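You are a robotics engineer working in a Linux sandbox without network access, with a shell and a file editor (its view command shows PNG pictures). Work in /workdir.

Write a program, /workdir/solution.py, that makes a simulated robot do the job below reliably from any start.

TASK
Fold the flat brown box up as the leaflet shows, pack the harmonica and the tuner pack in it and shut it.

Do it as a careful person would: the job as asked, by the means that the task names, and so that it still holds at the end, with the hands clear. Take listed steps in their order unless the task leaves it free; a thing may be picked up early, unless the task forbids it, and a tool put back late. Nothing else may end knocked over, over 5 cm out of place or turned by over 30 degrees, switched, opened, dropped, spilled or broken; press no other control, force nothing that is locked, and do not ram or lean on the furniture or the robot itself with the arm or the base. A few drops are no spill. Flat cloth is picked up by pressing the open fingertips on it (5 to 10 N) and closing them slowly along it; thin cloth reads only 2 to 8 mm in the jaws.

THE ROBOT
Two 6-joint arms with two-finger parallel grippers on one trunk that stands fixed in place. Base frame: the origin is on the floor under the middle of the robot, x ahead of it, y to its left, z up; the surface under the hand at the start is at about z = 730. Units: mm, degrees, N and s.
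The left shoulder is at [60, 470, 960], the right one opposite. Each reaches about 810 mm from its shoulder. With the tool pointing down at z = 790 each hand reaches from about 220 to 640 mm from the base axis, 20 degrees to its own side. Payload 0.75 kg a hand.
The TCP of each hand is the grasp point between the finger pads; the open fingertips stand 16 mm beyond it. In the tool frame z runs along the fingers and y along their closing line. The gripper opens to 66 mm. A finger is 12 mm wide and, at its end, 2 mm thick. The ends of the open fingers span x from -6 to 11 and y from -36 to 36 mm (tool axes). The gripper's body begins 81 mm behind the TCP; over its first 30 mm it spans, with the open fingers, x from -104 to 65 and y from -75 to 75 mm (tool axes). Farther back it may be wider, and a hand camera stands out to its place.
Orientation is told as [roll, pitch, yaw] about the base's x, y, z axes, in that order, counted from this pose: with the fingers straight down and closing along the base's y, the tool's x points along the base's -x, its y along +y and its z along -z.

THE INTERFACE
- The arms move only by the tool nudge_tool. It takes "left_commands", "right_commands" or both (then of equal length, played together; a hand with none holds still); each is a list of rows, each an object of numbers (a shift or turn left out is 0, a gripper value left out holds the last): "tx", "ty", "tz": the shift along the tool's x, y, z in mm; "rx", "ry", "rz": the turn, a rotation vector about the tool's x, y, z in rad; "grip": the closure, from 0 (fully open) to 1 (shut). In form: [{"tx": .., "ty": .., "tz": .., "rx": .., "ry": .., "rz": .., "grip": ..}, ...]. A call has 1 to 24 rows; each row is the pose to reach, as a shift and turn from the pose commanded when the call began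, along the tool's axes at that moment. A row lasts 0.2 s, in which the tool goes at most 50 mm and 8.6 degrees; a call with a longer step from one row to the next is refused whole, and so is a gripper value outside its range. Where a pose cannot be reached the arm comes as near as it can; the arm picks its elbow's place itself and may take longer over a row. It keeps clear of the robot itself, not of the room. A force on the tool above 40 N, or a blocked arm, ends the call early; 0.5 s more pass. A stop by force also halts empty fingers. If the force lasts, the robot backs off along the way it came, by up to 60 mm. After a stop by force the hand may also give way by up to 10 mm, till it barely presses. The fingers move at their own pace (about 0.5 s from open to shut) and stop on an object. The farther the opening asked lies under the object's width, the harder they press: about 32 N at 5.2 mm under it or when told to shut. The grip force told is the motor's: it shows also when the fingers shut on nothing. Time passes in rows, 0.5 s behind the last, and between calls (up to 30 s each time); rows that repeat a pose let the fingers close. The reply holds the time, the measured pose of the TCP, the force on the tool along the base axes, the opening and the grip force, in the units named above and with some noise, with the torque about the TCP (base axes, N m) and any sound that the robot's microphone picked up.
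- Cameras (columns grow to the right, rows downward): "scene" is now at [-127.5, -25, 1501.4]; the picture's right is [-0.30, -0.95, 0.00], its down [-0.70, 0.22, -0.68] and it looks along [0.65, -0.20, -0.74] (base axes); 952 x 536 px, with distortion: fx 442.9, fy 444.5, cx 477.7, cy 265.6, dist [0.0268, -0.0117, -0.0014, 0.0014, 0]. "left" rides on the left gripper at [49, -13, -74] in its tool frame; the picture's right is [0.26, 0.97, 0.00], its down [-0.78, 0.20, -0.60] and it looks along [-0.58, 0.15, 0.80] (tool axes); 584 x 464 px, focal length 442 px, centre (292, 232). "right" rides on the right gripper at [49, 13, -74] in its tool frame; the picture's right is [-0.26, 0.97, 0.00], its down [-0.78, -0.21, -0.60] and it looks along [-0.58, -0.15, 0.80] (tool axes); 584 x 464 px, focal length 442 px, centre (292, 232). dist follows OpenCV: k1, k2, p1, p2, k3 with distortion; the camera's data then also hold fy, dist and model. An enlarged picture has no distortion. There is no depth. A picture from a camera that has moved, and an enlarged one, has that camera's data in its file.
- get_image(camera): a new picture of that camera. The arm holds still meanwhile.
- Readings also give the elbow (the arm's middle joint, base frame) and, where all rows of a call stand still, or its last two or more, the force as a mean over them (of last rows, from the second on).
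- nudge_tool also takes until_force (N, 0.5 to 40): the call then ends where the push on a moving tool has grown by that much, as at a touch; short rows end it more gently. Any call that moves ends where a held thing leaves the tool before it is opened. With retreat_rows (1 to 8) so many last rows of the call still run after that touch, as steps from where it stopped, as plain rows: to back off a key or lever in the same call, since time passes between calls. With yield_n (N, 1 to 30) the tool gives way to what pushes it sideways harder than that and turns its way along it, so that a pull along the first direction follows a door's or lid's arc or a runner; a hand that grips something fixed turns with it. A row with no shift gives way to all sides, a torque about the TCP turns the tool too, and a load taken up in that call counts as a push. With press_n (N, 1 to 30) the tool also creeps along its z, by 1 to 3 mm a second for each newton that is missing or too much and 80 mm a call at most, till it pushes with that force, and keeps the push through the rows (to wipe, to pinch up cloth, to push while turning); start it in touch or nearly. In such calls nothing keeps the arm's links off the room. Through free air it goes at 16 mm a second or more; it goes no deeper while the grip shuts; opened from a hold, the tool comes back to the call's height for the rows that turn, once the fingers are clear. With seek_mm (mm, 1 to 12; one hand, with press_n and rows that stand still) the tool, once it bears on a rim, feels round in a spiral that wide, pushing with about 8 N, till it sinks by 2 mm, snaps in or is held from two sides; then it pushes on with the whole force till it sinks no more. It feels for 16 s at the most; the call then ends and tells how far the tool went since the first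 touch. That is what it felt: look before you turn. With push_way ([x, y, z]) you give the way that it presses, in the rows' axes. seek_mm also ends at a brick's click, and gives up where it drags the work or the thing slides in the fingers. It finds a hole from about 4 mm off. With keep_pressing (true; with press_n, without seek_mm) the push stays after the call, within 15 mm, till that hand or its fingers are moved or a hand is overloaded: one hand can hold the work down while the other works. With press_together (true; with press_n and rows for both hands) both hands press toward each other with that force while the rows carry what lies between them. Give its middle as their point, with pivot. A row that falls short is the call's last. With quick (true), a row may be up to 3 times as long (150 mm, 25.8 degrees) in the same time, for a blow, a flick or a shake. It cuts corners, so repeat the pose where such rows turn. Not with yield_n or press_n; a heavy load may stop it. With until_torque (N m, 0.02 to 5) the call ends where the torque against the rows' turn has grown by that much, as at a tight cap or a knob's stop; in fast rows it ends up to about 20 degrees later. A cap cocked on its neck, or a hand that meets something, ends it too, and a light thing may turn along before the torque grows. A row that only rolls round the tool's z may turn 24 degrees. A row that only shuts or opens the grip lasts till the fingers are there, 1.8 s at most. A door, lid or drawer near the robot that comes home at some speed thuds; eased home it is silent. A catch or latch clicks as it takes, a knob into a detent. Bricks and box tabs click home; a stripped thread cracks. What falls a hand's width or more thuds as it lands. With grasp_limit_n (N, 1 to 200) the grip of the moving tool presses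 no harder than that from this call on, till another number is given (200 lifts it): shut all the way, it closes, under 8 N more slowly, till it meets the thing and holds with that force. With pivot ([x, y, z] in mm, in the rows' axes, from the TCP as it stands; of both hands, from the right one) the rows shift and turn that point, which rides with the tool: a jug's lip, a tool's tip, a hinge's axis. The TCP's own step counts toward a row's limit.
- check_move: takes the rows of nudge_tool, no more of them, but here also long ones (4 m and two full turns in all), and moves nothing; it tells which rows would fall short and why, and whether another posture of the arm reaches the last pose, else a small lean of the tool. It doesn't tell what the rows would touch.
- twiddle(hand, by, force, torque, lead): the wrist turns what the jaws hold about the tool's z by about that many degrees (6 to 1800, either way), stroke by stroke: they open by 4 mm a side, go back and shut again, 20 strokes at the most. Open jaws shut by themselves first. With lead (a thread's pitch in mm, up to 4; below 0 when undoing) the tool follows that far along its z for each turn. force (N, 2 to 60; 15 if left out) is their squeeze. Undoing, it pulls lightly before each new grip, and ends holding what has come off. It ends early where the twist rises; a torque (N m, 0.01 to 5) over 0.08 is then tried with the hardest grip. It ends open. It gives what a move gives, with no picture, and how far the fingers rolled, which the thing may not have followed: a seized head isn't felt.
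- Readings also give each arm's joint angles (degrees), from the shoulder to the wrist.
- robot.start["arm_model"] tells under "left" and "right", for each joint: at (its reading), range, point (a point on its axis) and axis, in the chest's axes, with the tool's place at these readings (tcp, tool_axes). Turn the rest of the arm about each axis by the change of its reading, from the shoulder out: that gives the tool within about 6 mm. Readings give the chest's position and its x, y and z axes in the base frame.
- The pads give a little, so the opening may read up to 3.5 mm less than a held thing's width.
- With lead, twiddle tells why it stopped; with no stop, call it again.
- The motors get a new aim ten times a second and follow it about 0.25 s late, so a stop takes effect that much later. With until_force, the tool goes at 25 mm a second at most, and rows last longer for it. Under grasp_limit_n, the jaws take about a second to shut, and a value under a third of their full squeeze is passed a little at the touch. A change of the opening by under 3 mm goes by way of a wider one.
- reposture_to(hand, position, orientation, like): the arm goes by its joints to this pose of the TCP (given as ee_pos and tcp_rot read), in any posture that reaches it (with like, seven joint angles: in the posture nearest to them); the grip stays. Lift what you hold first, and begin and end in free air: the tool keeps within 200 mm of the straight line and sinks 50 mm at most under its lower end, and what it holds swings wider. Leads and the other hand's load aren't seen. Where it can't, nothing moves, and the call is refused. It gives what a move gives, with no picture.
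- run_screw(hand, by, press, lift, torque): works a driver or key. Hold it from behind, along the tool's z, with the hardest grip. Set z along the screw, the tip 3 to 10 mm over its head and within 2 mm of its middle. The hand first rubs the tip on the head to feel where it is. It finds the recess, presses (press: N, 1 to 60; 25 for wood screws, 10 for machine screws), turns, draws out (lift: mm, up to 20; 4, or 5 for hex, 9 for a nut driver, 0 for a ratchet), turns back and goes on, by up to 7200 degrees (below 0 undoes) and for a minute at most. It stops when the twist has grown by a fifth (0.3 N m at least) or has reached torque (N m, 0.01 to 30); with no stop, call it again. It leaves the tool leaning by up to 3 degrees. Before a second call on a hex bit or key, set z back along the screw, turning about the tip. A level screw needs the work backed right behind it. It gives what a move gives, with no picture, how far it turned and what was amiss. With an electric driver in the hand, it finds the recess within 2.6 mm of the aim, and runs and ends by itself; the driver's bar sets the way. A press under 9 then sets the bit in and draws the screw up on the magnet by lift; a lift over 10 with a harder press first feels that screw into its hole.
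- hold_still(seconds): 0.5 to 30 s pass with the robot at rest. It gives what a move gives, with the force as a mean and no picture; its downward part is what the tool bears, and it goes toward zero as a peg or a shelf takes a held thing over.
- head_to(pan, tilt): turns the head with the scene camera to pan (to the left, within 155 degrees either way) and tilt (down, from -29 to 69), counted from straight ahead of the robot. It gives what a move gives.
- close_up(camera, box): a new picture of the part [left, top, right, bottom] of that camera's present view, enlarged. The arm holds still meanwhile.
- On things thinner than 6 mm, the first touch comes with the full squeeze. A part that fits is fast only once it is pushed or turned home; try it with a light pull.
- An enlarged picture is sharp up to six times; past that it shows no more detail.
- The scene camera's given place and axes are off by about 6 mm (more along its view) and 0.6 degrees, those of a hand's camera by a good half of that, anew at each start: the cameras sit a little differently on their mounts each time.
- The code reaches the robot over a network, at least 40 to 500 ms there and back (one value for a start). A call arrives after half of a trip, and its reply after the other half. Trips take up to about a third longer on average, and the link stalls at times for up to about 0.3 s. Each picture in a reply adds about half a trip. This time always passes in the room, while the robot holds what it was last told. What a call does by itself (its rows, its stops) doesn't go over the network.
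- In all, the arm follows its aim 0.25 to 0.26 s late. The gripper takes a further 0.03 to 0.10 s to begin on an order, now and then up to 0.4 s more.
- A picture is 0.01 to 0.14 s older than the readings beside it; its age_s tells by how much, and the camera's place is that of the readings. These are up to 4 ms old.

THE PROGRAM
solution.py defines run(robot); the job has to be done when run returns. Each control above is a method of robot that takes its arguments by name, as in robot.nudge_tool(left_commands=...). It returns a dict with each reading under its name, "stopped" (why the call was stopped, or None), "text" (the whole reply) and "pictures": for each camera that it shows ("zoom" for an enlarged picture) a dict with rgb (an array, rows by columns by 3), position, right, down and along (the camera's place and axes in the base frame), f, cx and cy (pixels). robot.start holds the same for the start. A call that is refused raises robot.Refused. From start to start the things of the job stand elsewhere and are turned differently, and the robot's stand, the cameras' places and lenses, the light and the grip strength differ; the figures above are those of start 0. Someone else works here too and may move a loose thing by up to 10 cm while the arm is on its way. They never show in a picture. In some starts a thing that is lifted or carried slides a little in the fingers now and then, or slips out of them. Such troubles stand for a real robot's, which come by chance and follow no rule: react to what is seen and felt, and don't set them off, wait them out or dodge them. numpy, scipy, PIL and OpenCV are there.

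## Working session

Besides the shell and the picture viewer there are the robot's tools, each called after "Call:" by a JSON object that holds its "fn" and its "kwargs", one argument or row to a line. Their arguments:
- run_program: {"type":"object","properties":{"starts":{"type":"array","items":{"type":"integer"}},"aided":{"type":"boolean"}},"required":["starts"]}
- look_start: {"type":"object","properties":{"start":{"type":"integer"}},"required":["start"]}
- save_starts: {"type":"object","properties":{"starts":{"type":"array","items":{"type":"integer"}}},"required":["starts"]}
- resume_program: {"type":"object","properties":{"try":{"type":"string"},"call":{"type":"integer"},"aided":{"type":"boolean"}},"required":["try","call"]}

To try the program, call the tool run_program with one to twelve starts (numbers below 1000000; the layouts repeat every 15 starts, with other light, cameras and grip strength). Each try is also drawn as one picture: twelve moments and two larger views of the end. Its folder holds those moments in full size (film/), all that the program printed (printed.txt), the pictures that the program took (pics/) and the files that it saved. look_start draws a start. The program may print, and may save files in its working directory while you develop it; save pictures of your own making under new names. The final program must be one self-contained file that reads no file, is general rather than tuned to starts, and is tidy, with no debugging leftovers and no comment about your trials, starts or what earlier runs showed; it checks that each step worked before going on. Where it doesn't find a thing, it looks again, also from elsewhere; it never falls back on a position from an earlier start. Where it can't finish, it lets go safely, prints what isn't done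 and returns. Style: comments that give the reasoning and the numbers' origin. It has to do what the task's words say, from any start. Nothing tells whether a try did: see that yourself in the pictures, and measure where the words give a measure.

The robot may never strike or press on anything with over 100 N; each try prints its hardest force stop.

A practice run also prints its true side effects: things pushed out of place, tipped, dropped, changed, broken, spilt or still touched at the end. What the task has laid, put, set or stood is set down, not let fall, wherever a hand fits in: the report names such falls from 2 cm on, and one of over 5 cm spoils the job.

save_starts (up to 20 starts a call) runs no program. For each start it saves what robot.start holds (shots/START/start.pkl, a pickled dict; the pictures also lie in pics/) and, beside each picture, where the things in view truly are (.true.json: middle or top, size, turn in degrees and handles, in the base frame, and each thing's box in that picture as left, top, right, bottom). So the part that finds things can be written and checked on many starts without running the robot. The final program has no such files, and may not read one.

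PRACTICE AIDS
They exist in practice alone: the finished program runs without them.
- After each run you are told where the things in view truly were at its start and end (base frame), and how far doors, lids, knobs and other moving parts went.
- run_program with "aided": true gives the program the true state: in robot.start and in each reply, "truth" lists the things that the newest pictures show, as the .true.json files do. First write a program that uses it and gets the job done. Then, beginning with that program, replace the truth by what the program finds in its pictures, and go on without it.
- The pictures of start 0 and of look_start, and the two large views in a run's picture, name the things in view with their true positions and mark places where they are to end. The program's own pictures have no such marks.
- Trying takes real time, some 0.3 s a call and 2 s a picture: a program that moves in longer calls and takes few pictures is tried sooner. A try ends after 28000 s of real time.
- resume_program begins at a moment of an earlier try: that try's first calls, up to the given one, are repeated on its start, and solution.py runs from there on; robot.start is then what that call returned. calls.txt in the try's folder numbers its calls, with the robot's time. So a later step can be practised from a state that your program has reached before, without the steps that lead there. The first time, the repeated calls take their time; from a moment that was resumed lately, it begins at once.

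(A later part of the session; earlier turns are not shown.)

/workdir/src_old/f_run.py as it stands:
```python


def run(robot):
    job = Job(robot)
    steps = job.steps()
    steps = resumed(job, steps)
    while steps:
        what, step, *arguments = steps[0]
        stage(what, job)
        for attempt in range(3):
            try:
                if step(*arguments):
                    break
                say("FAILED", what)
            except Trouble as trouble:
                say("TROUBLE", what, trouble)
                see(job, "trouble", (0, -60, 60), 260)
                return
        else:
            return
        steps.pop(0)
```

```bash
cd /workdir; sed -n 460,891p src/e_job.py; cat src/f_run.py
```

```text
        Rp, pp = box.fold(side)
        # The grip is near the centre of gravity; the box tips on its lid or on its front edge.
        # While the side is still loose it is held a little inward, or the weight would open it.
        y, pivot, tilt, inward = (0, -200 * Y, 7, 3) if end > 0 else (-45, 83 * Y, -11, 0)
        grip = pp + Rp @ [-116, y, CARD / 2]

        def tipped(R, share):
            T = turn(X, share * tilt)
            return box.way(pivot + T @ (grip - pivot) + 6 * Z, T @ R, pace=SLOW)

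        R = easiest(holder, [turn(Y, box.angles[side] - 90 + inward) @ leaning(holder, lean, -X) for lean in (18, 10, 2, 26, 34)],
                    lambda R: [box.way(grip, R), tipped(R, 1)])
        take, lift = box.way(grip, R, 40), tipped(R, 0.35)
        if to_x:
            box.put(to_x, box.p[1], 0)
        spade = easiest(hand, [spatula(hand, 42, yaw) for yaw in (0, 10, 20)], lambda R: [box.way([-20, end * 30, 55], R)])

        def lower_tip(under, z, **how):
            return box.way([-20, edge - end * under, z] - end * spade @ Y * OPEN / 2, spade, OPEN, **how)

        self.rig.move(**{holder: self.let_go(holder)})
        self.approach(**{holder: take, hand: lower_tip(-20, 16)})
        self.rig.move(**{holder: [Way(take.p, take.R, 0, rest=2), lift, tipped(R, 0.35), tipped(R, 1)]})
        see(self, "lifted", (0, -60, 0), 330)
        self.rig.move(**{hand: [lower_tip(8, 15, pace=12), lower_tip(24, 13, pace=12)]})
        self.rig.move(**{holder: [box.way(grip + 3 * Z, R, pace=SLOW), box.way(grip + 3 * Z, R, 40, rest=1)]})
        return spade

    def on_inner(self, R, x, y, which, front, top, inner, **how):
        return self.against("inner", (x, y), R, OPEN, which, {"front": front, "top": top, "inner": inner}, **how)

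    def hold_middle(self):
        self.hold_floor("right", (40, -15), (42, 36, 30))

    def raise_front(self):
        """Lift the front wall with the lower finger and start the crease along its top."""
        spade = self.get_under("left", 195)
        self.hold_middle()
        self.box.angles["front"] = 9
        self.look(("front", 0, 40))
        self.rig.move(left=[self.on_inner(spade, -20, 175, 1, a, 4, 3, push=2.5, pace=16) for a in (20, 34, 48, 62, 76, 90)]
                      + [self.on_inner(spade, -20, 175, 1, 90, a, 10, push=5.5, pace=SLOW) for a in (15, 30)])
        see(self, "front up", half=130)
        self.rig.move(left=[self.on_inner(spade, -20, 175, 1, a, 15, 2) for a in (85, 65, 48)]
                      + [self.on_inner(spade, -20, 175, 1, 48, 15, 2, off=8)])
        self.box.angles.update(front=45, top=10)
        p, R = self.rig.arms["left"].tip()
        self.rig.move(left=[Way(p + self.box.R @ [0, 50, 25], R)])

    def front_axes(self, lean):
        """The left hand's axes astride the front wall."""
        out = easiest("left", range(0, 26, 5), lambda out: [self.box.way([-42, 70, 14], turn(Y, -out) @ spatula("left", -6))])
        return turn(Y, -out) @ spatula("left", lean)

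    def roll_front(self):
        """The upper finger rolls the inner wall over and down; the lower one backs the front
        wall, which would else fall back and let the inner wall jam on the ears. The push starts
        far out, where it is too light to drive the front wall into the ears, and then comes close
        to the creases, or the narrow top would stall on them. Closing drives the tabs home."""
        box, rest = self.box, max(12, self.box.angles["top"] + self.box.angles["inner"])

        def straddle(front, total, push=0.0, clear=0.0, off=0.0, pace=6):
            """Total is the sum of the two angles at the top. The hand leans so far that the lower
            fingertip is 10 mm below the front wall's top, or it could come to stand on that."""
            total = max(total, rest)
            top = min(97, 0.84 * total)
            y = np.interp(total, (20, 45, 60, 75, 105, 120, 158), (182, 172, 164, 160, 160, 164, 183))
            lean = np.interp(total, (12, 40, 66, 90, 120, 150), (30, 58, 49, 34, 10, -6))
            return self.astride("inner", (-42, y), self.front_axes(lean), -1, {"front": front, "top": top, "inner": total - top},
                                "front", clear, push=push, off=off, pace=pace, along=np.interp(total, (90, 120), (0, -4)))

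        def rock(lean, gap=None, y=78.2, rest=1):
            return box.way([-42, y, 14], self.front_axes(lean), gap, rest=rest)

        self.hold_middle()
        start = straddle(box.angles["front"] - 3, 0, clear=36, off=16, pace=FAST)
        behind = Way(start.p + box.R @ [0, 8, 30], start.R, start.gap)
        self.rig.move(settle=True, left=self.above("left", behind, 0) + [behind, start])
        self.rig.move(left=[straddle(a, 0, 2, 22, pace=14) for a in np.linspace(box.angles["front"], 86, 4)])
        self.rig.sounds = ""
        box.angles.update(front=50, top=48, inner=48)       # where it springs back to if the tabs miss
        self.follow("left", Y, [straddle(*row) for row in (
            (87, 28, 3.5, 14), (86, 42, 4.5, 3), (86, 54, 6), (85, 66, 7), (85, 78, 8), (86, 90, 9), (88, 105, 9),
            (89, 120, 8), (89, 133, 6), (89, 146, 5), (89, 158, 4))])
        self.rig.move(left=[rock(-6, 0, 72), rock(0, y=75), rock(5), rock(0, rest=0), rock(-6)])
        for _ in range(6):
            self.rig.move(left=[rock(-6, 14), rock(5), rock(5, 0, rest=2), rock(0, rest=0), rock(-7)])
            see(self, "rocked", half=130)
            if self.rig.sounds.count("click") >= 2:
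                self.locked = {"front", "top", "inner", *((name, s) for name in ("side", "front ear") for s in (1, -1))}
                box.angles.update(dict.fromkeys(self.locked, 90))
                break
        self.rig.move(left=[rock(-7, 30), rock(0), raised(rock(0), CLEAR)])

    def front_locked(self):
        """Whether both tabs were heard to click home, and the box has the shape that goes with it."""
        self.look(*[("front", 25, 92), ("inner", -40, 100)] * (not self.locked))
        return bool(self.locked)

    # ---- the back wall and the lid

    def hold_front(self):
        """The left hand, astride the finished front wall, grips it and presses it down."""
        grip = self.box.way([-42, 78.2, 16], self.front_axes(0), 30)
        if not self.holds("left", grip):
            self.rig.move(left=self.let_go("left"))
            self.approach(left=grip)
            self.rig.move(left=[Way(grip.p, grip.R, 0, rest=2), Way(grip.p, grip.R, force=-20 * Z)])

    def hold_tub(self):
        self.hold_floor("left", (0, 14), (20, 16, 24), OPEN, -X)

    def raise_back(self):
        """Stand the back wall up, and start the lid's crease while the floor is held down.
        The box is first carried to where both hands reach all round it."""
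        spade = self.get_under("right", -332, max(385, self.board.p[0] - BOARD_WIDTH / 2 + 88))

        def at(back, lid, **how):
            return self.against("flap", (-20, -308), spade, OPEN, -1, {"back": back, "lid": lid, "flap": 2}, **how)

        self.hold_tub()
        self.box.angles.update(back=3, lid=3)
        self.look(("back", 0, 20))
        self.rig.move(right=[at(a, 7, push=1, pace=30) for a in np.linspace(8, 90, 8)]
                      + [at(90, a, push=2, pace=20) for a in (18, 30)])
        see(self, "lid creased", (0, -80, 100), 250)
        self.rig.move(right=[at(90, 14, push=1, pace=20)])
        self.wait(3)
        self.rig.move(right=[at(a, 8) for a in (88, 74, 60, 46, 36, 28)])
        self.box.angles.update(back=37, lid=6)
        self.rig.move(right=[self.draw_out("right", 145)])

    def roll_wing(self, s):
        """The lid gives way to the least push, so the fingers have to start the crease
        between them: grip the wing and roll it over. A slight pull keeps the lid straight."""
        wing = "wing", s
        rest, pull = self.box.angles[wing], self.box.fold("lid")[0] @ (-2 * Y)

        def rolled(angle, gap=None, **how):
            return self.gripping(wing, (s * 112, -252), aim([-s * 0.15, 1, 0], Z), {wing: angle}, gap, **how)

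        self.hold_tub()
        self.come_in("right", rolled(rest, OPEN), 95)
        self.rig.move(right=[rolled(rest, 0, rest=2)] + [rolled(a, lead=8, force=pull) for a in np.linspace(rest + 7, 112, 8)])
        see(self, "wing rolled", (0, -150, 80), 220)
        self.box.angles[wing] = 61
        self.rig.move(right=[rolled(a) for a in (95, 75, 60)] + [rolled(60, 40, rest=1)])
        self.rig.move(right=[self.draw_out("right", 95)])

    def fold_flap(self):
        """Grip the flap from above and roll it over, laying the lid back to stay in reach."""
        rest, back = self.box.angles["flap"], self.box.angles["back"]

        def rolled(angle, gap=None, **how):
            angles = {"flap": angle, "back": np.interp(angle, (40, 100), (back, 25))}
            return self.gripping("flap", (-25, -312), aim(Y, Z), angles, gap, **how)

        self.hold_tub()
        self.come_in("right", rolled(rest, OPEN), 45)
        self.rig.move(right=[rolled(rest, 0, rest=2)] + [rolled(a, lead=6) for a in np.linspace(rest + 7, 98, 8)])
        see(self, "flap rolled", (0, -150, 130), 250)
        self.box.angles["flap"] = 52
        self.rig.move(right=[rolled(a) for a in (84, 68, 52)] + [rolled(52, 40, rest=1)])
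        self.rig.move(right=[self.draw_out("right", 40)])

    def press_wing(self, s):
        """Push a wing upright by its edge, lay the lid back on the board and press the wing
        flat on it. It then rests just past square, and so will pass inside the side wall."""
        wing, rest, bend = ("wing", s), self.box.angles["back"], self.box.angles["lid"]
        first = min(self.box.angles[wing], 62)

        def at(R, angle, back, **how):
            angles = {wing: angle, "back": back, "lid": bend * back / max(rest, 1)}
            return self.against(wing, (s * 113, -225), R, OPEN, -s, angles, **how)

        R = easiest("right", [turn(Y, -s * roll) @ leaning("right", lean) for lean in (14, 22, 30) for roll in (6, 0)],
                    lambda R: [at(R, 55, rest, off=14), at(R, 95, rest), at(R, 100, 0), at(R, 170, 0)])
        start = at(R, first - 6, rest, off=14)
        self.hold_tub()
        self.approach(start.p[2] - BOARD_TOP + 60, right=start)
        self.rig.move(right=[at(R, a, rest, push=p, pace=SLOW) for a, p in ((first, 0), (78, 1.5), (95, 3))]
                      + [at(R, 100, b, push=3.5, pace=16) for b in np.linspace(rest, 0, 5)[1:]])
        see(self, "lid down", (0, -150, 80), 220)
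        self.rig.move(right=[at(R, a, 0, push=p, pace=7) for a, p in ((118, 5), (136, 6), (154, 8), (170, 12))])
        self.wait(3)
        see(self, "wing flat", (0, -150, 80), 220)
        self.box.angles.update({wing: 96, "back": 3, "lid": 3})
        self.rig.move(right=[at(R, a, 0) for a in (150, 130, 110)] + [at(R, 95, 2), at(R, 90, 4, off=8)])
        self.rig.move(right=[self.draw_out("right", 80)])

    # ---- packing

    def step_aside(self, hand, distance):
        """A waypoint that much farther to the hand's own side."""
        p, R = self.rig.arms[hand].tip()
        return Way(p + distance * HANDS[hand] * Y, R)

    def seek(self, name):
        """Where an item lies: at its end of the board, in the box, or anywhere else on it.
        If it is not seen, the parked hands, which may hide it, make way for a second look."""
        box, board = self.box, self.board
        ends = [280, 0, -440, -220, 440] if ITEMS[name][0] == "left" else [-440, 0, 280, -220, -580]
        for _ in range(2):
            for y in sorted(ends, key=lambda y: y != 0 or name not in self.set_down):
                middle = board.p + board.R[:, 1] * ((box.p - board.p) @ board.R[:, 1] + y)
                place = checked_item(self, name, find_item(self.eyes.scene(np.array([middle]), 170), name))
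                if place is not None:
                    return place
            self.rig.move(**{hand: [self.step_aside(hand, 90)] for hand in HANDS})
        raise Trouble("the %s is not in sight" % name)

    def watching(self, hand, take):
        """A waypoint clear of the box from which a hand's camera has the place of a grip in the middle."""
        camera, sight = take.R @ (MOUNTS[hand][0] - TIP), take.R @ MOUNTS[hand][1][:, 2]
        tip = take.p + 8 * Z - camera - sight * min(300, (CLEAR - 10 + camera[2]) / -sight[2])
        tip[2] = max(tip[2], take.p[2] + CLEAR - 10)
        ways = [Way(tip + (take.p - tip) * [f, f, 0], take.R, take.gap) for f in (0, 0.15, 0.3, 0.45)]
        return easiest(hand, ways, lambda way: [way])

    def pack(self, name):
        """Take an item across its width and set it down lengthwise in the box. The hand
        leans along the item, and alike at both places, so that the item lands flat."""
        box, (hand, width, spot) = self.box, ITEMS[name]

        def ways(place):
            inside_box = np.abs((place[:2] - box.p[:2]) @ box.R[:2, :2]).max() < 80
            gap, floor = (width + 16, CARD) if inside_box else (OPEN, 0)

            def both(choice):
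                out, lean, about = choice
                R = leaning(hand, lean)
                over = turn(Y, out) @ turn(Z, place[2] + about) @ R
                return [Way([*place[:2], BOARD_TOP + floor + lowest(over, gap) + 4], over, gap),
                        box.way([*spot, CARD + lowest(R, 0) + 4], R)]

            towards = shoulder(hand)[:2] - place[:2]
            abouts = sorted((90, -90), key=lambda about: -HANDS[hand] * turn(Z, place[2] + about)[:2, 1] @ towards)
            return both(easiest(hand, [(out, lean, about) for out in (0, 4, 8) for lean in (6, 12, 18, 24, 30, 0)
                                       for about in abouts], both))

        self.park()
        place = self.seek(name)
        self.set_down.discard(name)
        self.rig.move(**{opposite(hand): [self.step_aside(opposite(hand), 90)]})
        # Someone may move the item while the hand is on its way, so the hand looks again.
        for _ in range(3):
            take = ways(place)[0]
            self.approach(**{hand: self.watching(hand, take)})
            before, place = place, checked_item(self, name, find_item(self.eyes.hand(hand), name, place))
            if place is None:
                raise Trouble("the %s is not under the hand" % name)
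            if np.linalg.norm(place[:2] - before[:2]) < 10:
                break
        take, put = ways(place)
        self.approach(**{hand: raised(take, 35)})
        self.rig.move(**{hand: [Way(take.p, take.R, pace=15), Way(take.p, take.R, 0, rest=2)]})
        see(self, "holds " + name, take.p - box.p)
        if abs(self.rig.gap(hand) - width) > 9:
            raise Trouble("the fingers missed the " + name)
        self.rig.move(carrying=True, settle=True, **{hand: [Way(take.p + 20 * Z, take.R, pace=SLOW), Way(take.p + CLEAR * Z, take.R),
                                                            Way(put.p + CLEAR * Z, put.R), Way(put.p + 14 * Z, put.R, pace=20)]})
        see(self, "carries " + name)
        if abs(self.rig.gap(hand) - width) > 9:
            raise Trouble("the %s slipped out" % name)
        self.rig.move(**{hand: [Way(put.p, put.R, force=-3 * Z, pace=5, rest=1), Way(put.p, put.R, width + 9, rest=2),
                                Way(put.p + 25 * Z, put.R, pace=SLOW), Way(put.p + CLEAR * Z, put.R)]})
        self.set_down.add(name)
        self.park([hand])

    def packed(self, name):
        """Whether an item was set down, and is seen to lie at its place in the box."""
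        self.look(LID_BACK)
        if name not in self.set_down:
            return False
        there = self.box.way([*ITEMS[name][2], 0], DOWN).p
        return np.linalg.norm(self.seek(name)[:2] - there[:2]) < 18

    # ---- shutting

    def pusher_axes(self, lean):
        """The left hand's axes before the front wall."""
        out = easiest("left", range(0, 26, 5), lambda out: [self.box.way([-10, 55, 60], turn(Y, -out) @ leaning("left", 24))])
        return turn(Y, -out) @ leaning("left", lean)

    def pusher(self, y, z, lean, **how):
        """A waypoint for the rear side of the shut left fingertips."""
        R = self.pusher_axes(lean)
        return self.box.way([-10, y, z] + 5.1 * R[:, 0], R, 0, **how)

    def stand_lid(self):
        """The bent flap is a ramp under which the lower finger gets to the lid and swings it
        over, close to the flap, which has to pass within the upper finger. Then that finger
        takes the lid's weight and slides down to its crease."""
        box = self.box

        def at(back, lid, **how):
            R = spatula("right", np.interp(back + lid, (20, 90, 140), (52, 36, 50)))
            y = np.interp(back + lid, (30, 75), (-268, -284))
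            return self.against("lid", (-20, y), R, OPEN, -1, {"back": back, "lid": lid}, **how)

        def low(y, z=0.0, **how):
            R = spatula("right", 52)
            return box.way([-20, y, z + 1.5] + R @ Y * OPEN / 2, R, OPEN, **how)

        self.approach(right=low(-335, 14))
        self.rig.move(right=[low(-308, 6, pace=SLOW), low(-308, force=-8 * Z, pace=SLOW, rest=1)])
        self.skim(right=36 * Y)
        see(self, "under lid", (0, -120, 60), 260)
        self.rig.move(right=[at(a, 3, push=0.7, pace=25) for a in np.linspace(12, 90, 7)]
                      + [at(90, a, push=1, pace=20) for a in (16, 28, 40, 52)])
        see(self, "lid over", (0, -60, 100), 260)
        box.angles.update(back=90, lid=52)
        self.rig.move(right=[self.against("lid", (0, y), spatula("right", lean), OPEN, which, {}, pace=14)
                             for y, lean, which in ((-205, 44, -1), (-255, 32, 1), (-176, 32, 1))])

    def on_lid(self, lid, **how):
        """A waypoint for the right hand astride the lid's crease."""
        R = spatula("right", np.interp(lid, (52, 64, 90), (32, 38, 32)))
        return self.astride("lid", (0, -183), R, 1, {"back": 90, "lid": lid}, "back", **how)

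    def tuck_flap(self):
        """The right hand's upper finger pushes the lid down while the lower one backs the box.
        The left fingertips first stop the box from sliding, then bend the flap in and go down
        with it: they would jam it if it had to slide on them."""
        box, on_lid = self.box, self.on_lid

        def on_flap(lid, flap, push=0.0, **how):
            back = 90 - 0.45 * push         # the back wall gives way by that much
            return self.against("flap", (-10, -318), self.pusher_axes(42), 0, 0,
                                {"back": back, "lid": lid + 90 - back, "flap": flap}, push, **how)

        self.approach(left=self.pusher(94, 25, 52))
        self.rig.move(left=[self.pusher(84, 25, 52, pace=5)])
        if box.angles["back"] < 50:
            self.stand_lid()
        else:
            self.come_in("right", self.against("lid", (0, -176), spatula("right", 32), OPEN, 1, {}, off=8), 70)
        self.rig.move(right=[on_lid(a, push=2.5, along=-1, pace=5) for a in (56, 61)])
        box.angles.update(back=90, lid=59)
        self.rig.move(left=[self.pusher(130, 40, 42), self.pusher(135, 125, 42)])
        self.look(("lid", 40, 80), ("flap", 15, 80))
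        lid, flap = box.angles["back"] + box.angles["lid"] - 90, box.angles["flap"]
        self.rig.move(settle=True, left=[on_flap(lid, flap, off=14)])
        self.rig.move(left=[on_flap(lid, a, min(6, (a - flap) / 8), pace=5) for a in np.linspace(flap, 110, 6)])
        see(self, "flap in", (0, 0, 60), 200)
        lids = np.linspace(lid, 77, 8)[1:]
        self.rig.move(left=[on_flap(a, 110, 6, along=-1) for a in lids], right=[on_lid(a + 2, push=4, along=-1) for a in lids])
        see(self, "lid 77", (0, 0, 60), 200)
        if self.rig.tip("left")[0][2] - self.rig.arms["left"].tip()[0][2] > 5:
            raise Trouble("the flap is caught on the front wall")
        self.rig.move(left=[on_flap(77.5, 100, 4), on_flap(78, 88, off=4, pace=5), self.pusher(95, 95, 30), self.pusher(50, 95, 24)],
                      right=[on_lid(81, push=6, along=-1), on_lid(85, push=8, along=-1)])
        see(self, "left off", (0, 0, 60), 200)

    def shut_lid(self):
        """Tuck the flap in, unless it is, and press the lid down. A fingertip gets to the height
        of the walls only if the flap is inside them; on a caught one it stays 30 mm higher."""
        ajar = self.box.angles["lid"] < 85
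        if ajar:
            self.tuck_flap()
        else:
            self.approach(left=self.pusher(50, 95, 24))
        self.rig.move(left=[self.pusher(50, 60, 24, pace=7, force=-4 * Z, rest=1)], right=[self.on_lid(84, push=3)] * ajar)
        see(self, "lid 90", (0, 0, 60), 200)
        self.level = self.rig.tip("left")[0][2] < BOARD_TOP + 68
        self.box.angles.update(back=88, lid=91, flap=89)
        self.rig.move(left=self.let_up("left", 60), right=[self.on_lid(84, off=6, clear=6)] * ajar)
        self.park()

    def is_shut(self):
        """Whether the lid went down level and has stayed over the items. If not, measure where it is."""
        view = self.eyes.scene(self.box.corners(), 40)
        if any(find_item(view, name, self.box.p) is not None for name in ITEMS):
            self.level = False
            self.box.angles.update(flap=50)
            self.look(("back", 0, 95), ("lid", 0, 70))
        elif not self.level:
            self.box.angles.update(back=87, lid=80, flap=89)
            self.look(("lid", 72, 98))
        say("level", self.level, Dev.tr.get("lid", [0, {}])[1].get("now"))
        return self.level

    # ---- the whole job

    def steps(self):
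        """In the leaflet's order: what is to be done, how, and how to tell that it is."""
        def rests(*what):
            return partial(self.rests, *what)

        called = {1: "far", -1: "near"}
        yield "find the blank", self.survey, lambda: self.board is not None
        yield "slide it to the board's edge", self.slide, self.slid
        over = int(np.sign(self.goal))
        yield "start a side's crease", partial(self.start_crease, -over), rests(("side", -over), 8, 40)
        for s in (-over, over):
            yield "fold the %s side up" % called[s], partial(self.fold_side, s), rests(("side", s), 76, 110)
        for s in (over, -over):
            yield "fold the %s front ear in" % called[s], partial(self.fold_front_ear, s), rests(("front ear", s), 68, 110)
        yield "raise the front wall", self.raise_front, rests("front", 28, 70)
        yield "roll the front wall over and lock it", self.roll_front, self.front_locked
        for s in (1, -1):
            yield "fold the %s back ear in" % called[s], partial(self.fold_back_ear, s), rests(("back ear", s), 68, 110)
        yield "raise the back wall", self.raise_back, rests("back", 18, 60)
        for s in (1, -1):
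            yield "bend the %s wing" % called[s], partial(self.roll_wing, s), rests(("wing", s), 35, 90, LID_BACK)
        yield "bend the flap", self.fold_flap, rests("flap", 32, 80, LID_BACK)
        for s in (1, -1):
            yield "fold the %s wing in" % called[s], partial(self.press_wing, s), rests(("wing", s), 89, 120, LID_BACK)
        for name in ITEMS:
            yield "pack the " + name, partial(self.pack, name), partial(self.packed, name)
        yield "shut the lid", self.shut_lid, self.is_shut

    def achieve(self, action, check):
        """Act and check. If that fails, check again with a clear view before acting anew."""
        for act in [action, self.stand_back] * 4:
            try:
                act()
                if check():
                    return True
                say("FAILED")
            except (Trouble, self.rig.robot.Refused) as trouble:
                print("Trouble:", trouble)
                see(self, "trouble", (0, -60, 60), 260)
        return False

    def give_up(self):
        """Leave things as they lie, with the hands clear of them."""
        for hand in HANDS:
            try:
                self.park([hand])
            except (Trouble, self.rig.robot.Refused) as trouble:
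                print("Trouble:", trouble)


def run(robot):
    job = Job(robot)
    steps = resumed(job)
    for what, action, check in steps:
        stage(what, job)
        if not job.achieve(action, check):
            job.give_up()
            print("Not done: " + "; ".join([what] + [step[0] for step in steps]) + ".")
            return
    print("The box is folded, packed and shut.")
```

```bash
cd /workdir; cat src/a_kin.py src/c_box.py; cat dev/main.py; cat dev/release.py; cat dev/ed.py
```

```text
import re
from copy import deepcopy
from functools import partial

import cv2
import numpy as np
from scipy.ndimage import gaussian_filter1d, map_coordinates
from scipy.optimize import least_squares
from scipy.spatial.transform import Rotation

# --------------------------------------------------------------------------- arms

HANDS = {"left": 1, "right": -1}            # the sign of each shoulder's y
X, Y, Z = np.eye(3)
DOWN = np.diag([-1.0, 1.0, -1.0])           # tool axes at roll = pitch = yaw = 0
FLANGE = np.array([[0, 0, 1.0], [0, 1, 0], [-1, 0, 0]])
# Link lengths as in robot.start["arm_model"].
UPPER_ARM, FOREARM, HAND = np.array([60.0, 0, 300]), 300.0, 199.8
TIP = np.array([3.6, 0, 16.5])              # middle between the fingertips, tool frame
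OPEN = 66.0
REACH = 575.0       # shoulder to wrist; at 585 the shoulder joint is at its stop
PLATE = 180, 830    # x and z of the front edge of the plate that the arms stand on
# Corners of the rail, the camera and the bracket that stand out from a gripper, tool frame.
BODY = np.array([(x, y, z) for x in (-20, 20) for y in (-76, 76) for z in (-72, -100)]
                + [(65, y, -71) for y in (-26, 26)] + [(-110, y, -93) for y in (-22, 22)])


class Trouble(Exception):
    """A step cannot go on as planned."""


def turn(axis, degrees):
    return cv2.Rodrigues(np.radians(degrees) * np.asarray(axis, float))[0]


def rotvec(R):
    return Rotation.from_matrix(R).as_rotvec()


def spin(i, radians):
    """Rotation about coordinate axis i; much quicker than the general form."""
    c, s, j, k = np.cos(radians), np.sin(radians), (i + 1) % 3, (i + 2) % 3
    R = np.eye(3)
    R[j, j], R[k, k], R[k, j], R[j, k] = c, c, s, -s
    return R


def shoulder(hand):
    return np.array([60.1, 470.0 * HANDS[hand] - 0.1, 960.0])


def forward(hand, q):
    """TCP position and axes at joint angles q, with a point on and the axis of each joint."""
    s, q = -HANDS[hand], np.radians(q)
    p, R, points, axes = shoulder(hand), np.eye(3), [], []
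    chain = ((2, s, q[0], 0 * X), (1, 1, q[1], UPPER_ARM), (1, 1, q[2] - np.pi / 2, FOREARM * X),
             (0, s, q[3], 0 * X), (1, 1, q[4], 0 * X), (0, s, q[5], HAND * X))
    for i, sign, angle, link in chain:
        points.append(p)
        axes.append(R[:, i] * sign)
        R = R @ spin(i, angle * sign)
        p = p + R @ link
    return p, R @ FLANGE, np.array(points), np.array(axes)


def inverse(hand, p, R):
    """Joint angles for a TCP pose (elbow up, wrist bent down), or None out of reach."""
    s, w = -HANDS[hand], p - HAND * R[:, 2] - shoulder(hand)
    waist, d, upper = np.arctan2(w[1], w[0]), np.linalg.norm(w), np.linalg.norm(UPPER_ARM)
    if d >= upper + FOREARM:
        return None
    up = np.arctan2(np.hypot(w[0], w[1]), w[2]) - np.arccos((upper**2 + d**2 - FOREARM**2) / (2 * upper * d))
    bend = np.pi - np.arccos((upper**2 + FOREARM**2 - d**2) / (2 * upper * FOREARM))
    lift = up - np.arctan2(UPPER_ARM[0], UPPER_ARM[2])
    M = (spin(2, waist) @ spin(1, up + bend - np.pi / 2)).T @ R @ FLANGE.T
    return np.degrees([s * waist, lift, up + bend - lift, s * np.arctan2(M[1, 0], -M[2, 0]),
                       np.arccos(np.clip(M[0, 0], -1, 1)), s * np.arctan2(M[0, 1], M[0, 2])])


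def aim(fingers, closing):
    """Tool axes with the fingers along one direction and the closing line nearest another."""
    z = np.asarray(fingers, float) / np.linalg.norm(fingers)
    y = np.asarray(closing, float) - z * (z @ closing)
    y /= np.linalg.norm(y)
    return np.stack([np.cross(y, z), y, z], 1)


def leaning(hand, tilt, closing=None):
    """Fingers down, tilted along y away from the hand's shoulder. By default they close
    along x, with the bulky camera bracket on the upper side."""
    s, t = HANDS[hand], np.radians(tilt)
    return aim([0, -s * np.sin(t), -np.cos(t)], s * X if closing is None else closing)


def spatula(hand, tilt, yaw=0.0):
    """Leaning with one finger under the other: the lower one (its tool y has the sign of
    HANDS[hand]) is a ramp that slides under a panel. The camera bracket points away from
    the robot; the other way round the wrist's roll would be at its stop."""
    s, t = HANDS[hand], np.radians(tilt)
    return turn(Z, s * yaw) @ leaning(hand, tilt, np.array([0, np.cos(t), -s * np.sin(t)]))


def read_pose(reply, hand):
    R = Rotation.from_euler("xyz", reply[hand + "_tcp_rot"], degrees=True).as_matrix() @ DOWN
    return np.array(reply[hand + "_ee_pos"], float), R

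# ---------------------------------------------------------------------------- the box
# The box frame has its origin under the middle of the floor, y towards the front wall and
# z up. All sizes were measured in pictures of the flat blank.

BOARD_TOP, BOARD_WIDTH, CARD = 738.0, 330.0, 3.0


def mirrored(half):
    return half + [(-x, y) for x, y in half[::-1]]


def make_panels():
    """name: (parent, outward direction, distance of the crease from the middle, flat outline)"""
    panels = {
        "floor": (None, None, 0, mirrored([(86.5, -81.5), (86.5, 81.5)])),
        "front": ("floor", Y, 81.5, mirrored([(86.5, 81.5), (87.8, 85), (87.8, 134.5)])),
        "top": ("front", Y, 134.5, mirrored([(83.8, 134.5), (83.8, 141.2)])),
        "inner": ("top", Y, 141.2, mirrored([(83.8, 141.2), (81, 192), (65.5, 192), (63.8, 195),
                                             (32, 195), (30.3, 192)])),
        "back": ("floor", -Y, 81.5, mirrored([(86.4, -134.7), (86.4, -81.5)])),
        "lid": ("back", -Y, 134.7, mirrored([(82.3, -287.7), (82.3, -134.7)])),
        "flap": ("lid", -Y, 287.7, mirrored([(66, -332.3), (77, -287.7)])),
    }
    ear = [(89.6, 78.3), (137.6, 78.3), (137.6, 118), (127.5, 137.8), (89.6, 137.8)]
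    wing = [(82.3, -281), (127, -263.8), (127, -190.3), (118, -173), (109, -160), (100, -150),
            (90.7, -143), (82.3, -141)]
    for s in (1, -1):
        for name, parent, outward, crease, outline in (
                ("side", "floor", s * X, 86.5, [(86.5, -78.3), (139.3, -78.3), (139.3, 78.3), (86.5, 78.3)]),
                ("front ear", ("side", s), Y, 78.3, ear),
                ("back ear", ("side", s), -Y, 78.3, [(x, -y) for x, y in ear[::-1]]),
                ("wing", "lid", s * X, 82.3, wing)):
            panels[name, s] = (parent, outward, crease, [(s * x, y) for x, y in outline[::s]])
    return panels


PANELS = make_panels()


def inside(outline, points):
    """Which of the points lie within the outline."""
    a = np.array(outline, float)
    b = np.roll(a, -1, 0)
    x, y = points[:, :1], points[:, 1:2]
    crosses = (a[:, 1] > y) != (b[:, 1] > y)
    at = a[:, 0] + (y - a[:, 1]) * (b[:, 0] - a[:, 0]) / np.where(crosses, b[:, 1] - a[:, 1], 1)
    return (crosses & (x < at)).sum(1) % 2 == 1


def finger(which, gap):
    """Points on the last 48 mm of a finger (which: the sign of its tool y), from TIP.
    It tapers on all four sides, as measured in pictures."""
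    depth, across = (a.ravel() for a in np.meshgrid(np.arange(0, 48.1, 0.5), np.linspace(0, 1, 5)))
    x = (-5.1 - 0.376 * depth) * (1 - across) + (5.1 + 0.298 * depth) * across
    return np.concatenate([np.stack([x, which * (gap / 2 + y), -depth], 1)
                           for y in (0.107 * depth, 1.8 + 0.46 * depth)])


class Box:
    """Where the box lies and how far each crease is folded."""

    def __init__(self, x, y, yaw):
        self.put(x, y, yaw)
        self.angles = dict.fromkeys(PANELS, 0.0)
        self.folded = None, None

    def put(self, x, y, yaw):
        self.p, self.yaw, self.R = np.array([x, y, BOARD_TOP]), yaw, turn(Z, yaw)

    def fold(self, name, angles=()):
        """Rotation and shift that take a panel from the flat blank into the box frame."""
        parent, outward, crease, _ = PANELS[name]
        if parent is None:
            return np.eye(3), np.zeros(3)
        R0, p0 = self.fold(parent, angles)
        R = turn(np.cross(outward, Z), dict(angles).get(name, self.angles[name]))
        hinge = outward * crease + Z * CARD / 2
        return R0 @ R, p0 + R0 @ (hinge - R @ hinge)

    def folds(self):
        """The rotations and the shifts of all panels."""
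        key = tuple(self.angles.values())
        if self.folded[0] != key:
            self.folded = key, [np.array(a) for a in zip(*map(self.fold, PANELS))]
        return self.folded[1]

    def corners(self, angles=()):
        """The corners of all panels in the base frame."""
        placed = [(np.array(PANELS[name][3]), *self.fold(name, angles)) for name in PANELS]
        return self.p + np.concatenate([outline @ R[:, :2].T + p for outline, R, p in placed]) @ self.R.T

    def way(self, p, R, gap=None, force=(0, 0, 0), **how):
        """A waypoint given in the box frame."""
        return Way(self.p + self.R @ np.asarray(p, float), self.R @ R, gap, self.R @ np.asarray(force, float), **how)


def touching(name, placed, spot, R, gap, which):
    """TIP's place at which a finger, its tip over a spot of the flat blank, just touches the
    outer face of that panel, placed as given. A finger that slants meets the panel's edge
    before its tip meets the face, which this takes into account. which = 0 is both fingers."""
    Rp, pp = placed
    local = Rp.T @ R
    tip = np.array([*spot, 0.0]) - local @ (Y * which * gap / 2)
    points = tip + np.concatenate([finger(w, gap) for w in ([which] if which else [1, -1])]) @ local.T
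    over = inside(PANELS[name][3], points)
    return pp + Rp @ (tip - Z * (points[over, 2].max() if over.any() else 0))


def hooking(name, placed, depth, R, gap, which):
    """TIP's place, in the cross-section square to a panel's crease, at which a finger that
    comes from outside meets the panel with its tip that far below the free edge."""
    (Rp, pp), (_, outward, crease, outline) = placed, PANELS[name]
    end = max(np.array(outline) @ outward[:2])
    section = [outward * end + Z * z for z in np.arange(0, CARD + 0.1, 0.5)]
    section = pp + np.array(section + [outward * r for r in np.arange(crease, end, 0.5)]) @ Rp.T
    points = finger(which, gap) @ R.T
    z = section[0, 2] - depth - points[:, 2].min()
    level = np.abs(section[:, 2:] - z - points[:, 2]) < 0.5
    return outward * ((section @ outward)[:, None] - points @ outward)[level].max() + Z * z


def lowest(R, gap):
    """How far the fingers reach below TIP."""
    return -min((finger(w, gap) @ R.T)[:, 2].min() for w in (1, -1))

Dev.sees=False; Dev.fallback=False
import re,glob,ast
s=''.join(open(f).read() for f in sorted(glob.glob('/workdir/src/[0a-y]_*.py')))
def unwrap(s,head):
    while head in s:
        i=s.index(head); j=i+len(head); d=1; k=j
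        while d:
            d+={'(':1,')':-1}.get(s[k],0); k+=1
        s=s[:i]+s[j:k-1]+s[k:]
    return s
s=unwrap(s,'checked_look('); s=unwrap(s,'checked_item(self, name, ')
s=s.replace('resumed(job)','job.steps()')
s=re.sub(r'^ *(see|say|note|calibrated|stage)\(.*\n','',s,flags=re.M)
s=re.sub(r'^( *)way = (.*)\n *way\.angles.*\n *return way\n',r'\1return \2\n',s,flags=re.M)
assert 'way.angles' not in s and 'Dev' not in s
ast.parse(s); open('/workdir/solution.py','w').write(s); open('/workdir/release.py','w').write(s)
print(len(s.split('\n')),'lines; longest',max(map(len,s.split('\n'))))
class F:
    def __init__(s,p): s.p='/workdir/'+p; s.s=open(s.p).read()
    def sub(s,a,b,cnt=1):
        assert a in s.s,a
        s.s=s.s.replace(a,b) if cnt==0 else s.s.replace(a,b,cnt)
    def between(s,a,b,new):
        i=s.s.index(a); j=s.s.index(b,i) if b else len(s.s); s.s=s.s[:i]+new+s.s[j:]
    def __enter__(s): return s
    def __exit__(s,t,*a):
        if t is None: open(s.p,'w').write(s.s)
```

```bash
cd /workdir; cat dev/devkit.py | head -150; ls; ls runs 2>/dev/null | tail -12; cat dev/brief.py
```

```text
import pickle,copy,time,itertools,builtins
def print(*a):
    if Dev.dry: return builtins.print(*a)
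    with open('log.txt','a') as fh: builtins.print(*a,file=fh)
np.set_printoptions(precision=1,suppress=True,linewidth=170)
NAMES={'left side':('side',1),'right side':('side',-1),'left front ear':('front ear',1),'right front ear':('front ear',-1),'left back ear':('back ear',1),'right back ear':('back ear',-1),'left lid wing':('wing',1),'right lid wing':('wing',-1),'front wall':'front','wall top':'top','inner wall':'inner','back wall':'back','lid':'lid','lid flap':'flap','':'floor'}
def short(k): return k if isinstance(k,str) else k[0].replace('front ','f').replace('back ','b')+'+-'[k[1]<0]
class Dev: shown={}; n=0; tr={}; dry=False; gauge=None; log=[]; step=-1; share=0; seen_at=0; view=None; notes=None; fallback=True; sees=True; resume=None; stop=99; after=None
_call=Rig.call
def call(self,name,**k):
    r=_call(self,name,**k); Dev.n+=1
    for t in r.get('truth',[]):
        n=t['name'].replace('flat brown box','').strip(); Dev.tr[NAMES.get(n,n)]=(Dev.n,t)
    if r.get('stopped'): print('STOP',Dev.n,r['stopped'][:150])
    for l in r.get('text','').split('\n'):
        if 'heard' in l.lower() or 'short' in l: print('   #',Dev.n,l[:200])
    return r
Rig.call=call
_view=Eyes.view
def view(self,camera,picture):
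    v=Dev.view=_view(self,camera,picture); v.n=Dev.n; v.raw={k:x for k,x in picture.items() if k!='rgb'}; return v
Eyes.view=view
def say(*a):
    if not Dev.dry: print(*a)
def note(o,x): Dev.notes=x
def record(kind,**k):
    v=Dev.view
    Dev.log.append(dict(kind=kind,step=Dev.step,n=v.n,camera=v.camera,raw=v.raw,arms=v.arms,pose=v.pose,gauge=Dev.gauge,truth={n:t for n,(c,t) in Dev.tr.items() if c==v.n},**k))
    pickle.dump(Dev.log,open('log.pkl','wb'))
def true_pose():
    k,t=Dev.tr['floor']; c=np.array(t['centre'][:2],float); yaw=t['yaw']%360-180; num=den=0
    for n,(kk,u) in Dev.tr.items():
        if kk==k and n in('lid','flap','inner','front','back'):
            d=np.array(u['centre'][:2])-c
            if abs(d[1])>60: num+=-d[0]*d[1]; den+=d[1]**2
    if den>2e4: yaw=np.clip(np.degrees(num/den),yaw-.5,yaw+.5)
    return np.r_[c,yaw]
def calibrated(job,views):
    if Dev.dry: return
    if 'floor' in Dev.tr: Dev.gauge=np.r_[job.box.p[:2],job.box.yaw]-true_pose()
    print('calibrated: gauge',Dev.gauge,'heights',np.array([a.height for a in job.rig.arms.values()]),'board',job.board and (round((job.box.R.T@(job.board.p-job.box.p))[0],1),round(job.board.yaw-job.box.yaw,1)))
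    pickle.dump([(v.camera,v.n,v.raw,v.arms) for v in views],open('survey.pkl','wb'))
def checked_look(share):
    Dev.share=share
    if Dev.step==0: print('blank %.2f'%share)
    return 1 if Dev.fallback and Dev.gauge is not None else share
def state(job):
    rig,box=job.rig,job.box; o=[]
    for h in HANDS:
        p,R=rig.tip(h); g=rig.arms[h].tip()[0]
        o.append('%s%s e%s F%s g%.0f'%(h[0].upper(),np.round(box.R.T@(p-box.p)).astype(int),np.round(p-g).astype(int),np.round(rig.reading[h+'_ft_force']).astype(int),rig.gap(h)))
    return ' '.join(o).replace('  ',' ').replace('[ ','[')
def changes(job):
    o=[]
    for n,(k,t) in Dev.tr.items():
        if 'now' in t and k==Dev.n and abs(t['now']-Dev.shown.get(n,0))>=2:
            Dev.shown[n]=t['now']; o.append('%s %.0f'%(short(n),t['now']))
    return ', '.join(o)
def off(job):
    if Dev.gauge is None or Dev.tr['floor'][0]!=Dev.n: return None
    return np.r_[job.box.p[:2],job.box.yaw]-true_pose()-Dev.gauge
def see(job,tag,at=(0,0,20),half=200):
    if Dev.dry or not (Dev.sees or tag=='trouble'): return
    job.eyes.scene(np.array([job.box.p+at]),half*.75)
    print('  %d %s:'%(Dev.n,tag),state(job),'|',off(job),Dev.tr['floor'][1]['tilt'] if Dev.tr else '',changes(job))
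_look=Job.look
def look(job,*scans):
    if Dev.dry: return
    box=job.box; before=(box.p.copy(),box.yaw,dict(box.angles)); r=None
    try: _look(job,*scans)
    except Trouble as e: r=e
    record('look',before=before,scans=scans,locked=set(job.locked),after=(box.p.copy(),box.yaw,dict(box.angles)))
    e=off(job); bad={}
    for n,(k,t) in Dev.tr.items():
        if k==Dev.n and 'now' in t and n not in job.locked and abs(t['now']-box.angles[n])>(3 if n in('back','lid') else 7): bad[n]=t['now']
    print(' %d look %.2f moved %s err %s'%(Dev.n,Dev.share,np.r_[box.R.T@(box.p-before[0])][:2],e),' '.join('%s=%.0f'%(short(s[0]),box.angles[s[0]]) for s in scans),'|',changes(job),
          ('| WRONG '+' '.join('%s %.0f/%.0f'%(short(n),box.angles[n],a) for n,a in bad.items())) if bad else '')
    if Dev.fallback:
        if e is not None and (np.abs(e[:2]).max()>2.5 or abs(e[2])>1.3): print('   POSE FROM TRUTH'); box.put(*(true_pose()+Dev.gauge))
        box.angles.update({n:a for n,a in bad.items() if box.angles[n] or abs(a)>10 or n in [s[0] for s in scans]})
    if r: raise r
Job.look=look
def checked_item(job,name,place):
    if Dev.dry: t=Dev.T[name]; Dev.items.pop(name[:5],0); return np.r_[t['centre'][:2],t['yaw']]
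    record('item',name=name,board=(job.board.p,job.board.yaw))
    if name not in Dev.tr: print(' %d item'%Dev.n,name,place); return place
    k,t=Dev.tr[name]; true=np.r_[t['centre'][:2],t['yaw']]+Dev.gauge
    e=None if place is None else np.r_[place[:2]-true[:2],(place[2]-true[2]+90)%180-90]
    print(' %d item'%Dev.n,name,Dev.view.camera,'err',e,'res',np.array(sorted(f[0] for f in Dev.notes)[:3]),'in box',job.box.R.T@(np.r_[true[:2],t['centre'][2]]-job.box.p),t['yaw'],t['tilt'],'' if k==Dev.n else 'old')
    return true if Dev.fallback and k==Dev.n and (e is None or np.abs(e).max()>6) else place
def stage(what,job):
    Dev.step+=1
    if Dev.dry: return Dev.stage('%d'%Dev.step)
    d=dict(arms={h:a.__dict__ for h,a in job.rig.arms.items()},box=job.box.__dict__,job={k:getattr(v,'__dict__',v) for k,v in job.__dict__.items() if k not in('rig','box','eyes')},
           errors=job.eyes.errors,dev={k:getattr(Dev,k) for k in('n','tr','gauge','shown')})
    pickle.dump(d,open('state_%d.pkl'%Dev.step,'wb')); print('== %d %s: call %d t %.0f'%(Dev.step,what,Dev.n,job.rig.reading['t']))
def resumed(job):
    if Dev.resume is None: Dev.step=Dev.dry-1; return itertools.islice(job.steps(),int(Dev.dry),Dev.stop)
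    run,k=Dev.resume; d=pickle.load(open('/workdir/runs/%s/state_%d.pkl'%(run,k),'rb')); job.box.__dict__.update(d['box']); job.__dict__.update(d['job'])
    job.board=Box(0,0,0); job.board.__dict__.update(d['job']['board']); job.eyes.errors=d['errors']; job.eyes.board=job.board
    for h,a in d['arms'].items(): job.rig.arms[h].__dict__.update(a)
    d['dev']['n']+=Dev.n
    for kk,v in d['dev'].items(): setattr(Dev,kk,v)
    Dev.step=k-1
    if Dev.after: Dev.after(job)
    return itertools.islice(job.steps(),k,Dev.stop)
dev
pics
release.py
runs
shots
solution.py
src
src_old
start0
065_start34
065_start35
066_start33
067_start36
067_start38
067_start39
067_start40
067_start41
067_start42
067_start43
067_start44
067_start52
import sys,re,glob
for run in sys.argv[1:]:
  for d in sorted(glob.glob('/workdir/runs/'+run+'*')):
    print('####',d.split('/')[-1]); step=''
    for l in open(d+'/log.txt'):
        l=l.rstrip()
        if l.startswith('=='): step=l.split()[1]+'@'+l.split()[-3]; continue
        if 'skim' in l or 'goal' in l or l.startswith('blank') or re.match('agreed (1|0.9)',l) or l.startswith('calibrated') or l.startswith('level True 9'): continue
        if 'WRONG' in l:
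            a,b=l.split('| WRONG'); b=[w for w in re.findall(r'\S+ -?\d+/-?\d+',b) if not (('ear' in w and abs(eval(w.split()[1].replace('/','-(')+')'))<22))]
            l=a+('| WRONG '+' '.join(b) if b else '')
        m=re.match(r' \d+ look (\S+) moved \[\s*(\S+)\s+(\S+?)\s*\]',l)
        if m and float(m.group(1))>.55 and 'WRONG' not in l and (max(abs(float(m.group(2))),abs(float(m.group(3))))<9 or step[:2] in('1@','11')): continue
        m=re.search(r'item .* err \[\s*(\S+)\s+(\S+)\s+(\S+?)\s*\]',l)
        if m and max(abs(float(x)) for x in m.groups())<6.5: continue
        if 'heard: click, click' in l: continue
        if l.startswith('Trouble: stopped'): continue
        l=re.sub(r'np.float64','',l); l=re.sub(r'\(the readings.*','',l); l=re.sub(r' in box .*','',l); l=re.sub(r'; the commanded.*','',l)
        print(step,l[:190])
```

```bash
cd /workdir; grep -h -A0 "STOP" runs/06[5-7]*/log.txt | cut -c1-220; echo; grep -h -E "wing rolled|flap rolled|wing flat|lid creased|lid down" runs/0[56]*/log.txt | sed -E 's/ R\[.*//' | cut -c1-110 | tail -60; head -c 600 runs/067_start44/calls.txt; ls runs/067_start44 | head -50
```

```text
STOP 242 stopped in row 3 (right hand): the force on the tool passed its limit at 40 N (the readings are from after the stop); the commanded pose is now the me
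--
STOP 254 stopped in row 7 (right hand): the force on the tool passed its limit at 40 N (the readings are from after the stop); the commanded pose is now the me
--
STOP 111 stopped in row 2 (left hand): the held thing left the tool; the commanded pose is now the measured one
--
STOP 138 stopped in row 3 (left hand): the force on the tool passed its limit at 42 N (the readings are from after the stop); the commanded pose is now the mea
--
STOP 185 stopped in row 10 (right hand): the force on the tool passed its limit at 42 N (the readings are from after the stop); the commanded pose is now the m
--
STOP 192 stopped in row 10 (right hand): the force on the tool passed its limit at 42 N (the readings are from after the stop); the commanded pose is now the m
--
STOP 80 stopped in row 24 (left hand): the held thing left the tool; the commanded pose is now the measured one

  123 lid creased: L[0 10 5] e[1 3 0] F[-2 3 31] g66
1 1.2 s head_to
2 1.4 s get_image
3 1.8 s close_up
4 4.5 s nudge_tool
5 4.7 s get_image
6 5.0 s get_image
7 8.7 s nudge_tool
8 8.8 s get_image
9 9.1 s get_image
10 12.6 s nudge_tool
11 12.8 s get_image
12 13.1 s get_image
13 16.5 s nudge_tool
14 16.7 s get_image
15 17.0 s get_image
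16 17.3 s close_up
17 24.8 s nudge_tool
18 25.9 s nudge_tool
19 28.1 s nudge_tool
20 29.8 s nudge_tool
21 32.3 s nudge_tool
22 32.5 s close_up
23 34.2 s nudge_tool
24 35.3 s nudge_tool
25 36.4 s nudge_tool
26 37.5 s nudge_tool
27 38.6 s nudge_tool
28 39.8 s nudge_tool
29 40.9 s nudge_tool
30 42.0 s nudge_tool
31 43.calls.txt
film
film.png
log.pkl
log.txt
pics
printed.txt
solution.py
state_0.pkl
state_1.pkl
state_10.pkl
state_11.pkl
state_12.pkl
state_13.pkl
state_14.pkl
state_15.pkl
state_2.pkl
state_3.pkl
state_4.pkl
state_5.pkl
state_6.pkl
state_7.pkl
state_8.pkl
state_9.pkl
survey.pkl
```

```bash
cd /workdir; grep -B6 -A6 "STOP" runs/067_start44/log.txt | cut -c1-200 | head -70; grep -B4 -A3 "STOP" runs/065_start3*/log.txt | cut -c1-230
```

```text
== 10 fold the near back ear in: call 114 t 259
 123 look 0.87 moved [2.  2.4] err [ 0.8  0.3 -0. ] bear-=86 | bear- 87 
== 11 raise the back wall: call 123 t 280
 130 look 0.78 moved [1.5 9.7] err [ 0.8 -0.   0. ] back=4 | inner 94, lid 3 
 136 look 0.74 moved [-0.  -0.2] err [ 0.7 -0.2 -0.3] back=34 | back 35 
== 12 bend the far wing: call 136 t 312
STOP 138 stopped in row 3 (left hand): the force on the tool passed its limit at 42 N (the readings are from after the stop); the commanded pose is now the mea
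Trouble: stopped in row 3 (left hand): the force on the tool passed its limit at 42 N (the readings are from after the stop); the commanded pose is now the measured one
  139 trouble: L[-2 14 5] e[-2 0 1] F[-1 2 7] g66 R[ 1 -337 247] e[0 0 0] F[4 2 0] g65 | [ 0.7 -0.2 -0.3] 0 
Trouble: something is in the left hand's way
  142 trouble: L[78 124 248] e[1 -4 25] F[-4 0 -2] g66 R[68 -177 226] e[2 -4 4] F[3 2 1] g65 | [ 0.7 -0.2 -0.3] 0 lid 10
 149 look 0.67 moved [-1.6 -8.4] err [ 0.6  0.3 -0.3] back=30 wing+=60 | back 32 
== 13 bend the near wing: call 149 t 352
--
Trouble: something is in the left hand's way
  170 trouble: L[63 135 216] e[1 -6 26] F[-2 1 0] g66 R[108 -156 188] e[2 0 -2] F[-2 -2 -1] g64 | [0.9 0.2 0.1] 0 lid 4
 179 look 0.55 moved [ 7.  29.5] err [ 2.6  1.3 -0.8] back=5 wing+=0 | wing+ 44 | WRONG wing+ 0/44
FAILED
Trouble: something is in the left hand's way
  182 trouble: L[-9 138 217] e[0 -5 27] F[1 0 -3] g66 R[134 -116 183] e[-2 2 -7] F[-4 -3 0] g64 | [ 2.6  1.3 -0.3] 2 
STOP 185 stopped in row 10 (right hand): the force on the tool passed its limit at 42 N (the readings are from after the stop); the commanded pose is now the m
Trouble: stopped in row 10 (right hand): the force on the tool passed its limit at 42 N (the readings are from after the stop); the commanded pose is now the measured one
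  186 trouble: L[2 8 9] e[-1 -6 4] F[1 0 0] g66 R[74 -233  8] e[0 0 0] F[-1 -1 5] g64 | [ 2.6  0.3 -1.3] 0 lid 0, wing+ 19
Trouble: something is in the left hand's way
  189 trouble: L[-9 139 221] e[1 -5 31] F[3 -2 -1] g66 R[135 -118 181] e[-2 1 -9] F[-4 -3 0] g64 | [ 2.6  0.3 -1.3] 0 lid 3, wing+ 38
STOP 192 stopped in row 10 (right hand): the force on the tool passed its limit at 42 N (the readings are from after the stop); the commanded pose is now the m
Trouble: stopped in row 10 (right hand): the force on the tool passed its limit at 42 N (the readings are from after the stop); the commanded pose is now the measured one
  193 trouble: L[4 8 15] e[1 -7 10] F[-1 0 0] g66 R[69 -235  7] e[0 0 0] F[0 -1 6] g63 | [ 2.6 -0.7 -1.3] 3 lid 1, wing+ 22
Trouble: something is in the left hand's way
  196 trouble: L[-9 138 227] e[0 -6 37] F[5 -2 -1] g66 R[131 -118 186] e[-5 2 -4] F[-4 -4 -1] g66 | [ 2.6  0.3 -1.3] 0 lid 4, wing+ 38
Trouble: something is in the left hand's way
Not done: fold the far wing in; fold the near wing in; pack the harmonica; pack the tuner pack; shut the lid.
runs/065_start35/log.txt-FAILED
runs/065_start35/log.txt- 233 look 0.74 moved [-0.1  0.1] err [-0.4  0.4  0.2] back=88 lid=12 |  | WRONG lid 12/94 bear+ 80/90 bear- 81/90
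runs/065_start35/log.txt-FAILED
runs/065_start35/log.txt- 239 look 0.62 moved [4.1 2.1] err [-0.3 -0.4 -0.2] lid=70 flap=15 | lid 91, back 91, bear+ 94, bear- 94 | WRONG lid 70/91 bear+ 84/94 bear- 84/94
runs/065_start35/log.txt:STOP 242 stopped in row 3 (right hand): the force on the tool passed its limit at 40 N (the readings are from after the stop); the commanded pose is now the me
runs/065_start35/log.txt-Trouble: stopped in row 3 (right hand): the force on the tool passed its limit at 40 N (the readings are from after the stop); the commanded pose is now the measured one
runs/065_start35/log.txt-  243 trouble: L[-18 54 75] e[0 0 0] F[0 0 0] g0 R[3 -55 73] e[0 0 0] F[4 2 4] g58 | [-3.3 -4.4 -0.1] 0 bear+ 90, flap 89, bear- 90
runs/065_start35/log.txt- 245 look 0.75 moved [3.4 4.7] err [-0.   0.3  0.1] back=87 lid=52 | back 88 | WRONG lid 52/91 bear+ 80/90 flap 15/88 bear- 80/90
runs/065_start35/log.txt-FAILED
runs/065_start35/log.txt- 251 look 0.75 moved [3.1 2.4] err [-0.  -0.2  0.3] lid=47 flap=57 | lid 88, back 91, bear+ 93, flap 92, bear- 93 | WRONG lid 47/88 bear+ 84/93 flap 57/92 bear- 84/93
runs/065_start35/log.txt:STOP 254 stopped in row 7 (right hand): the force on the tool passed its limit at 40 N (the readings are from after the stop); the commanded pose is now the me
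runs/065_start35/log.txt-Trouble: stopped in row 7 (right hand): the force on the tool passed its limit at 40 N (the readings are from after the stop); the commanded pose is now the measured one
runs/065_start35/log.txt-  255 trouble: L[-20 54 66] e[0 0 0] F[3 -2 -3] g0 R[1 -51 74] e[0 0 0] F[0 0 4] g61 | [-4.  -8.2 -0.2] 0 bear+ 90
runs/065_start35/log.txt- 257 look 0.73 moved [3.6 7.8] err [-0.6 -0.3  0.2] back=87 lid=52 | back 87, bear- 90 | WRONG lid 52/88 bear+ 81/90 flap 56/90 bear- 81/90
```

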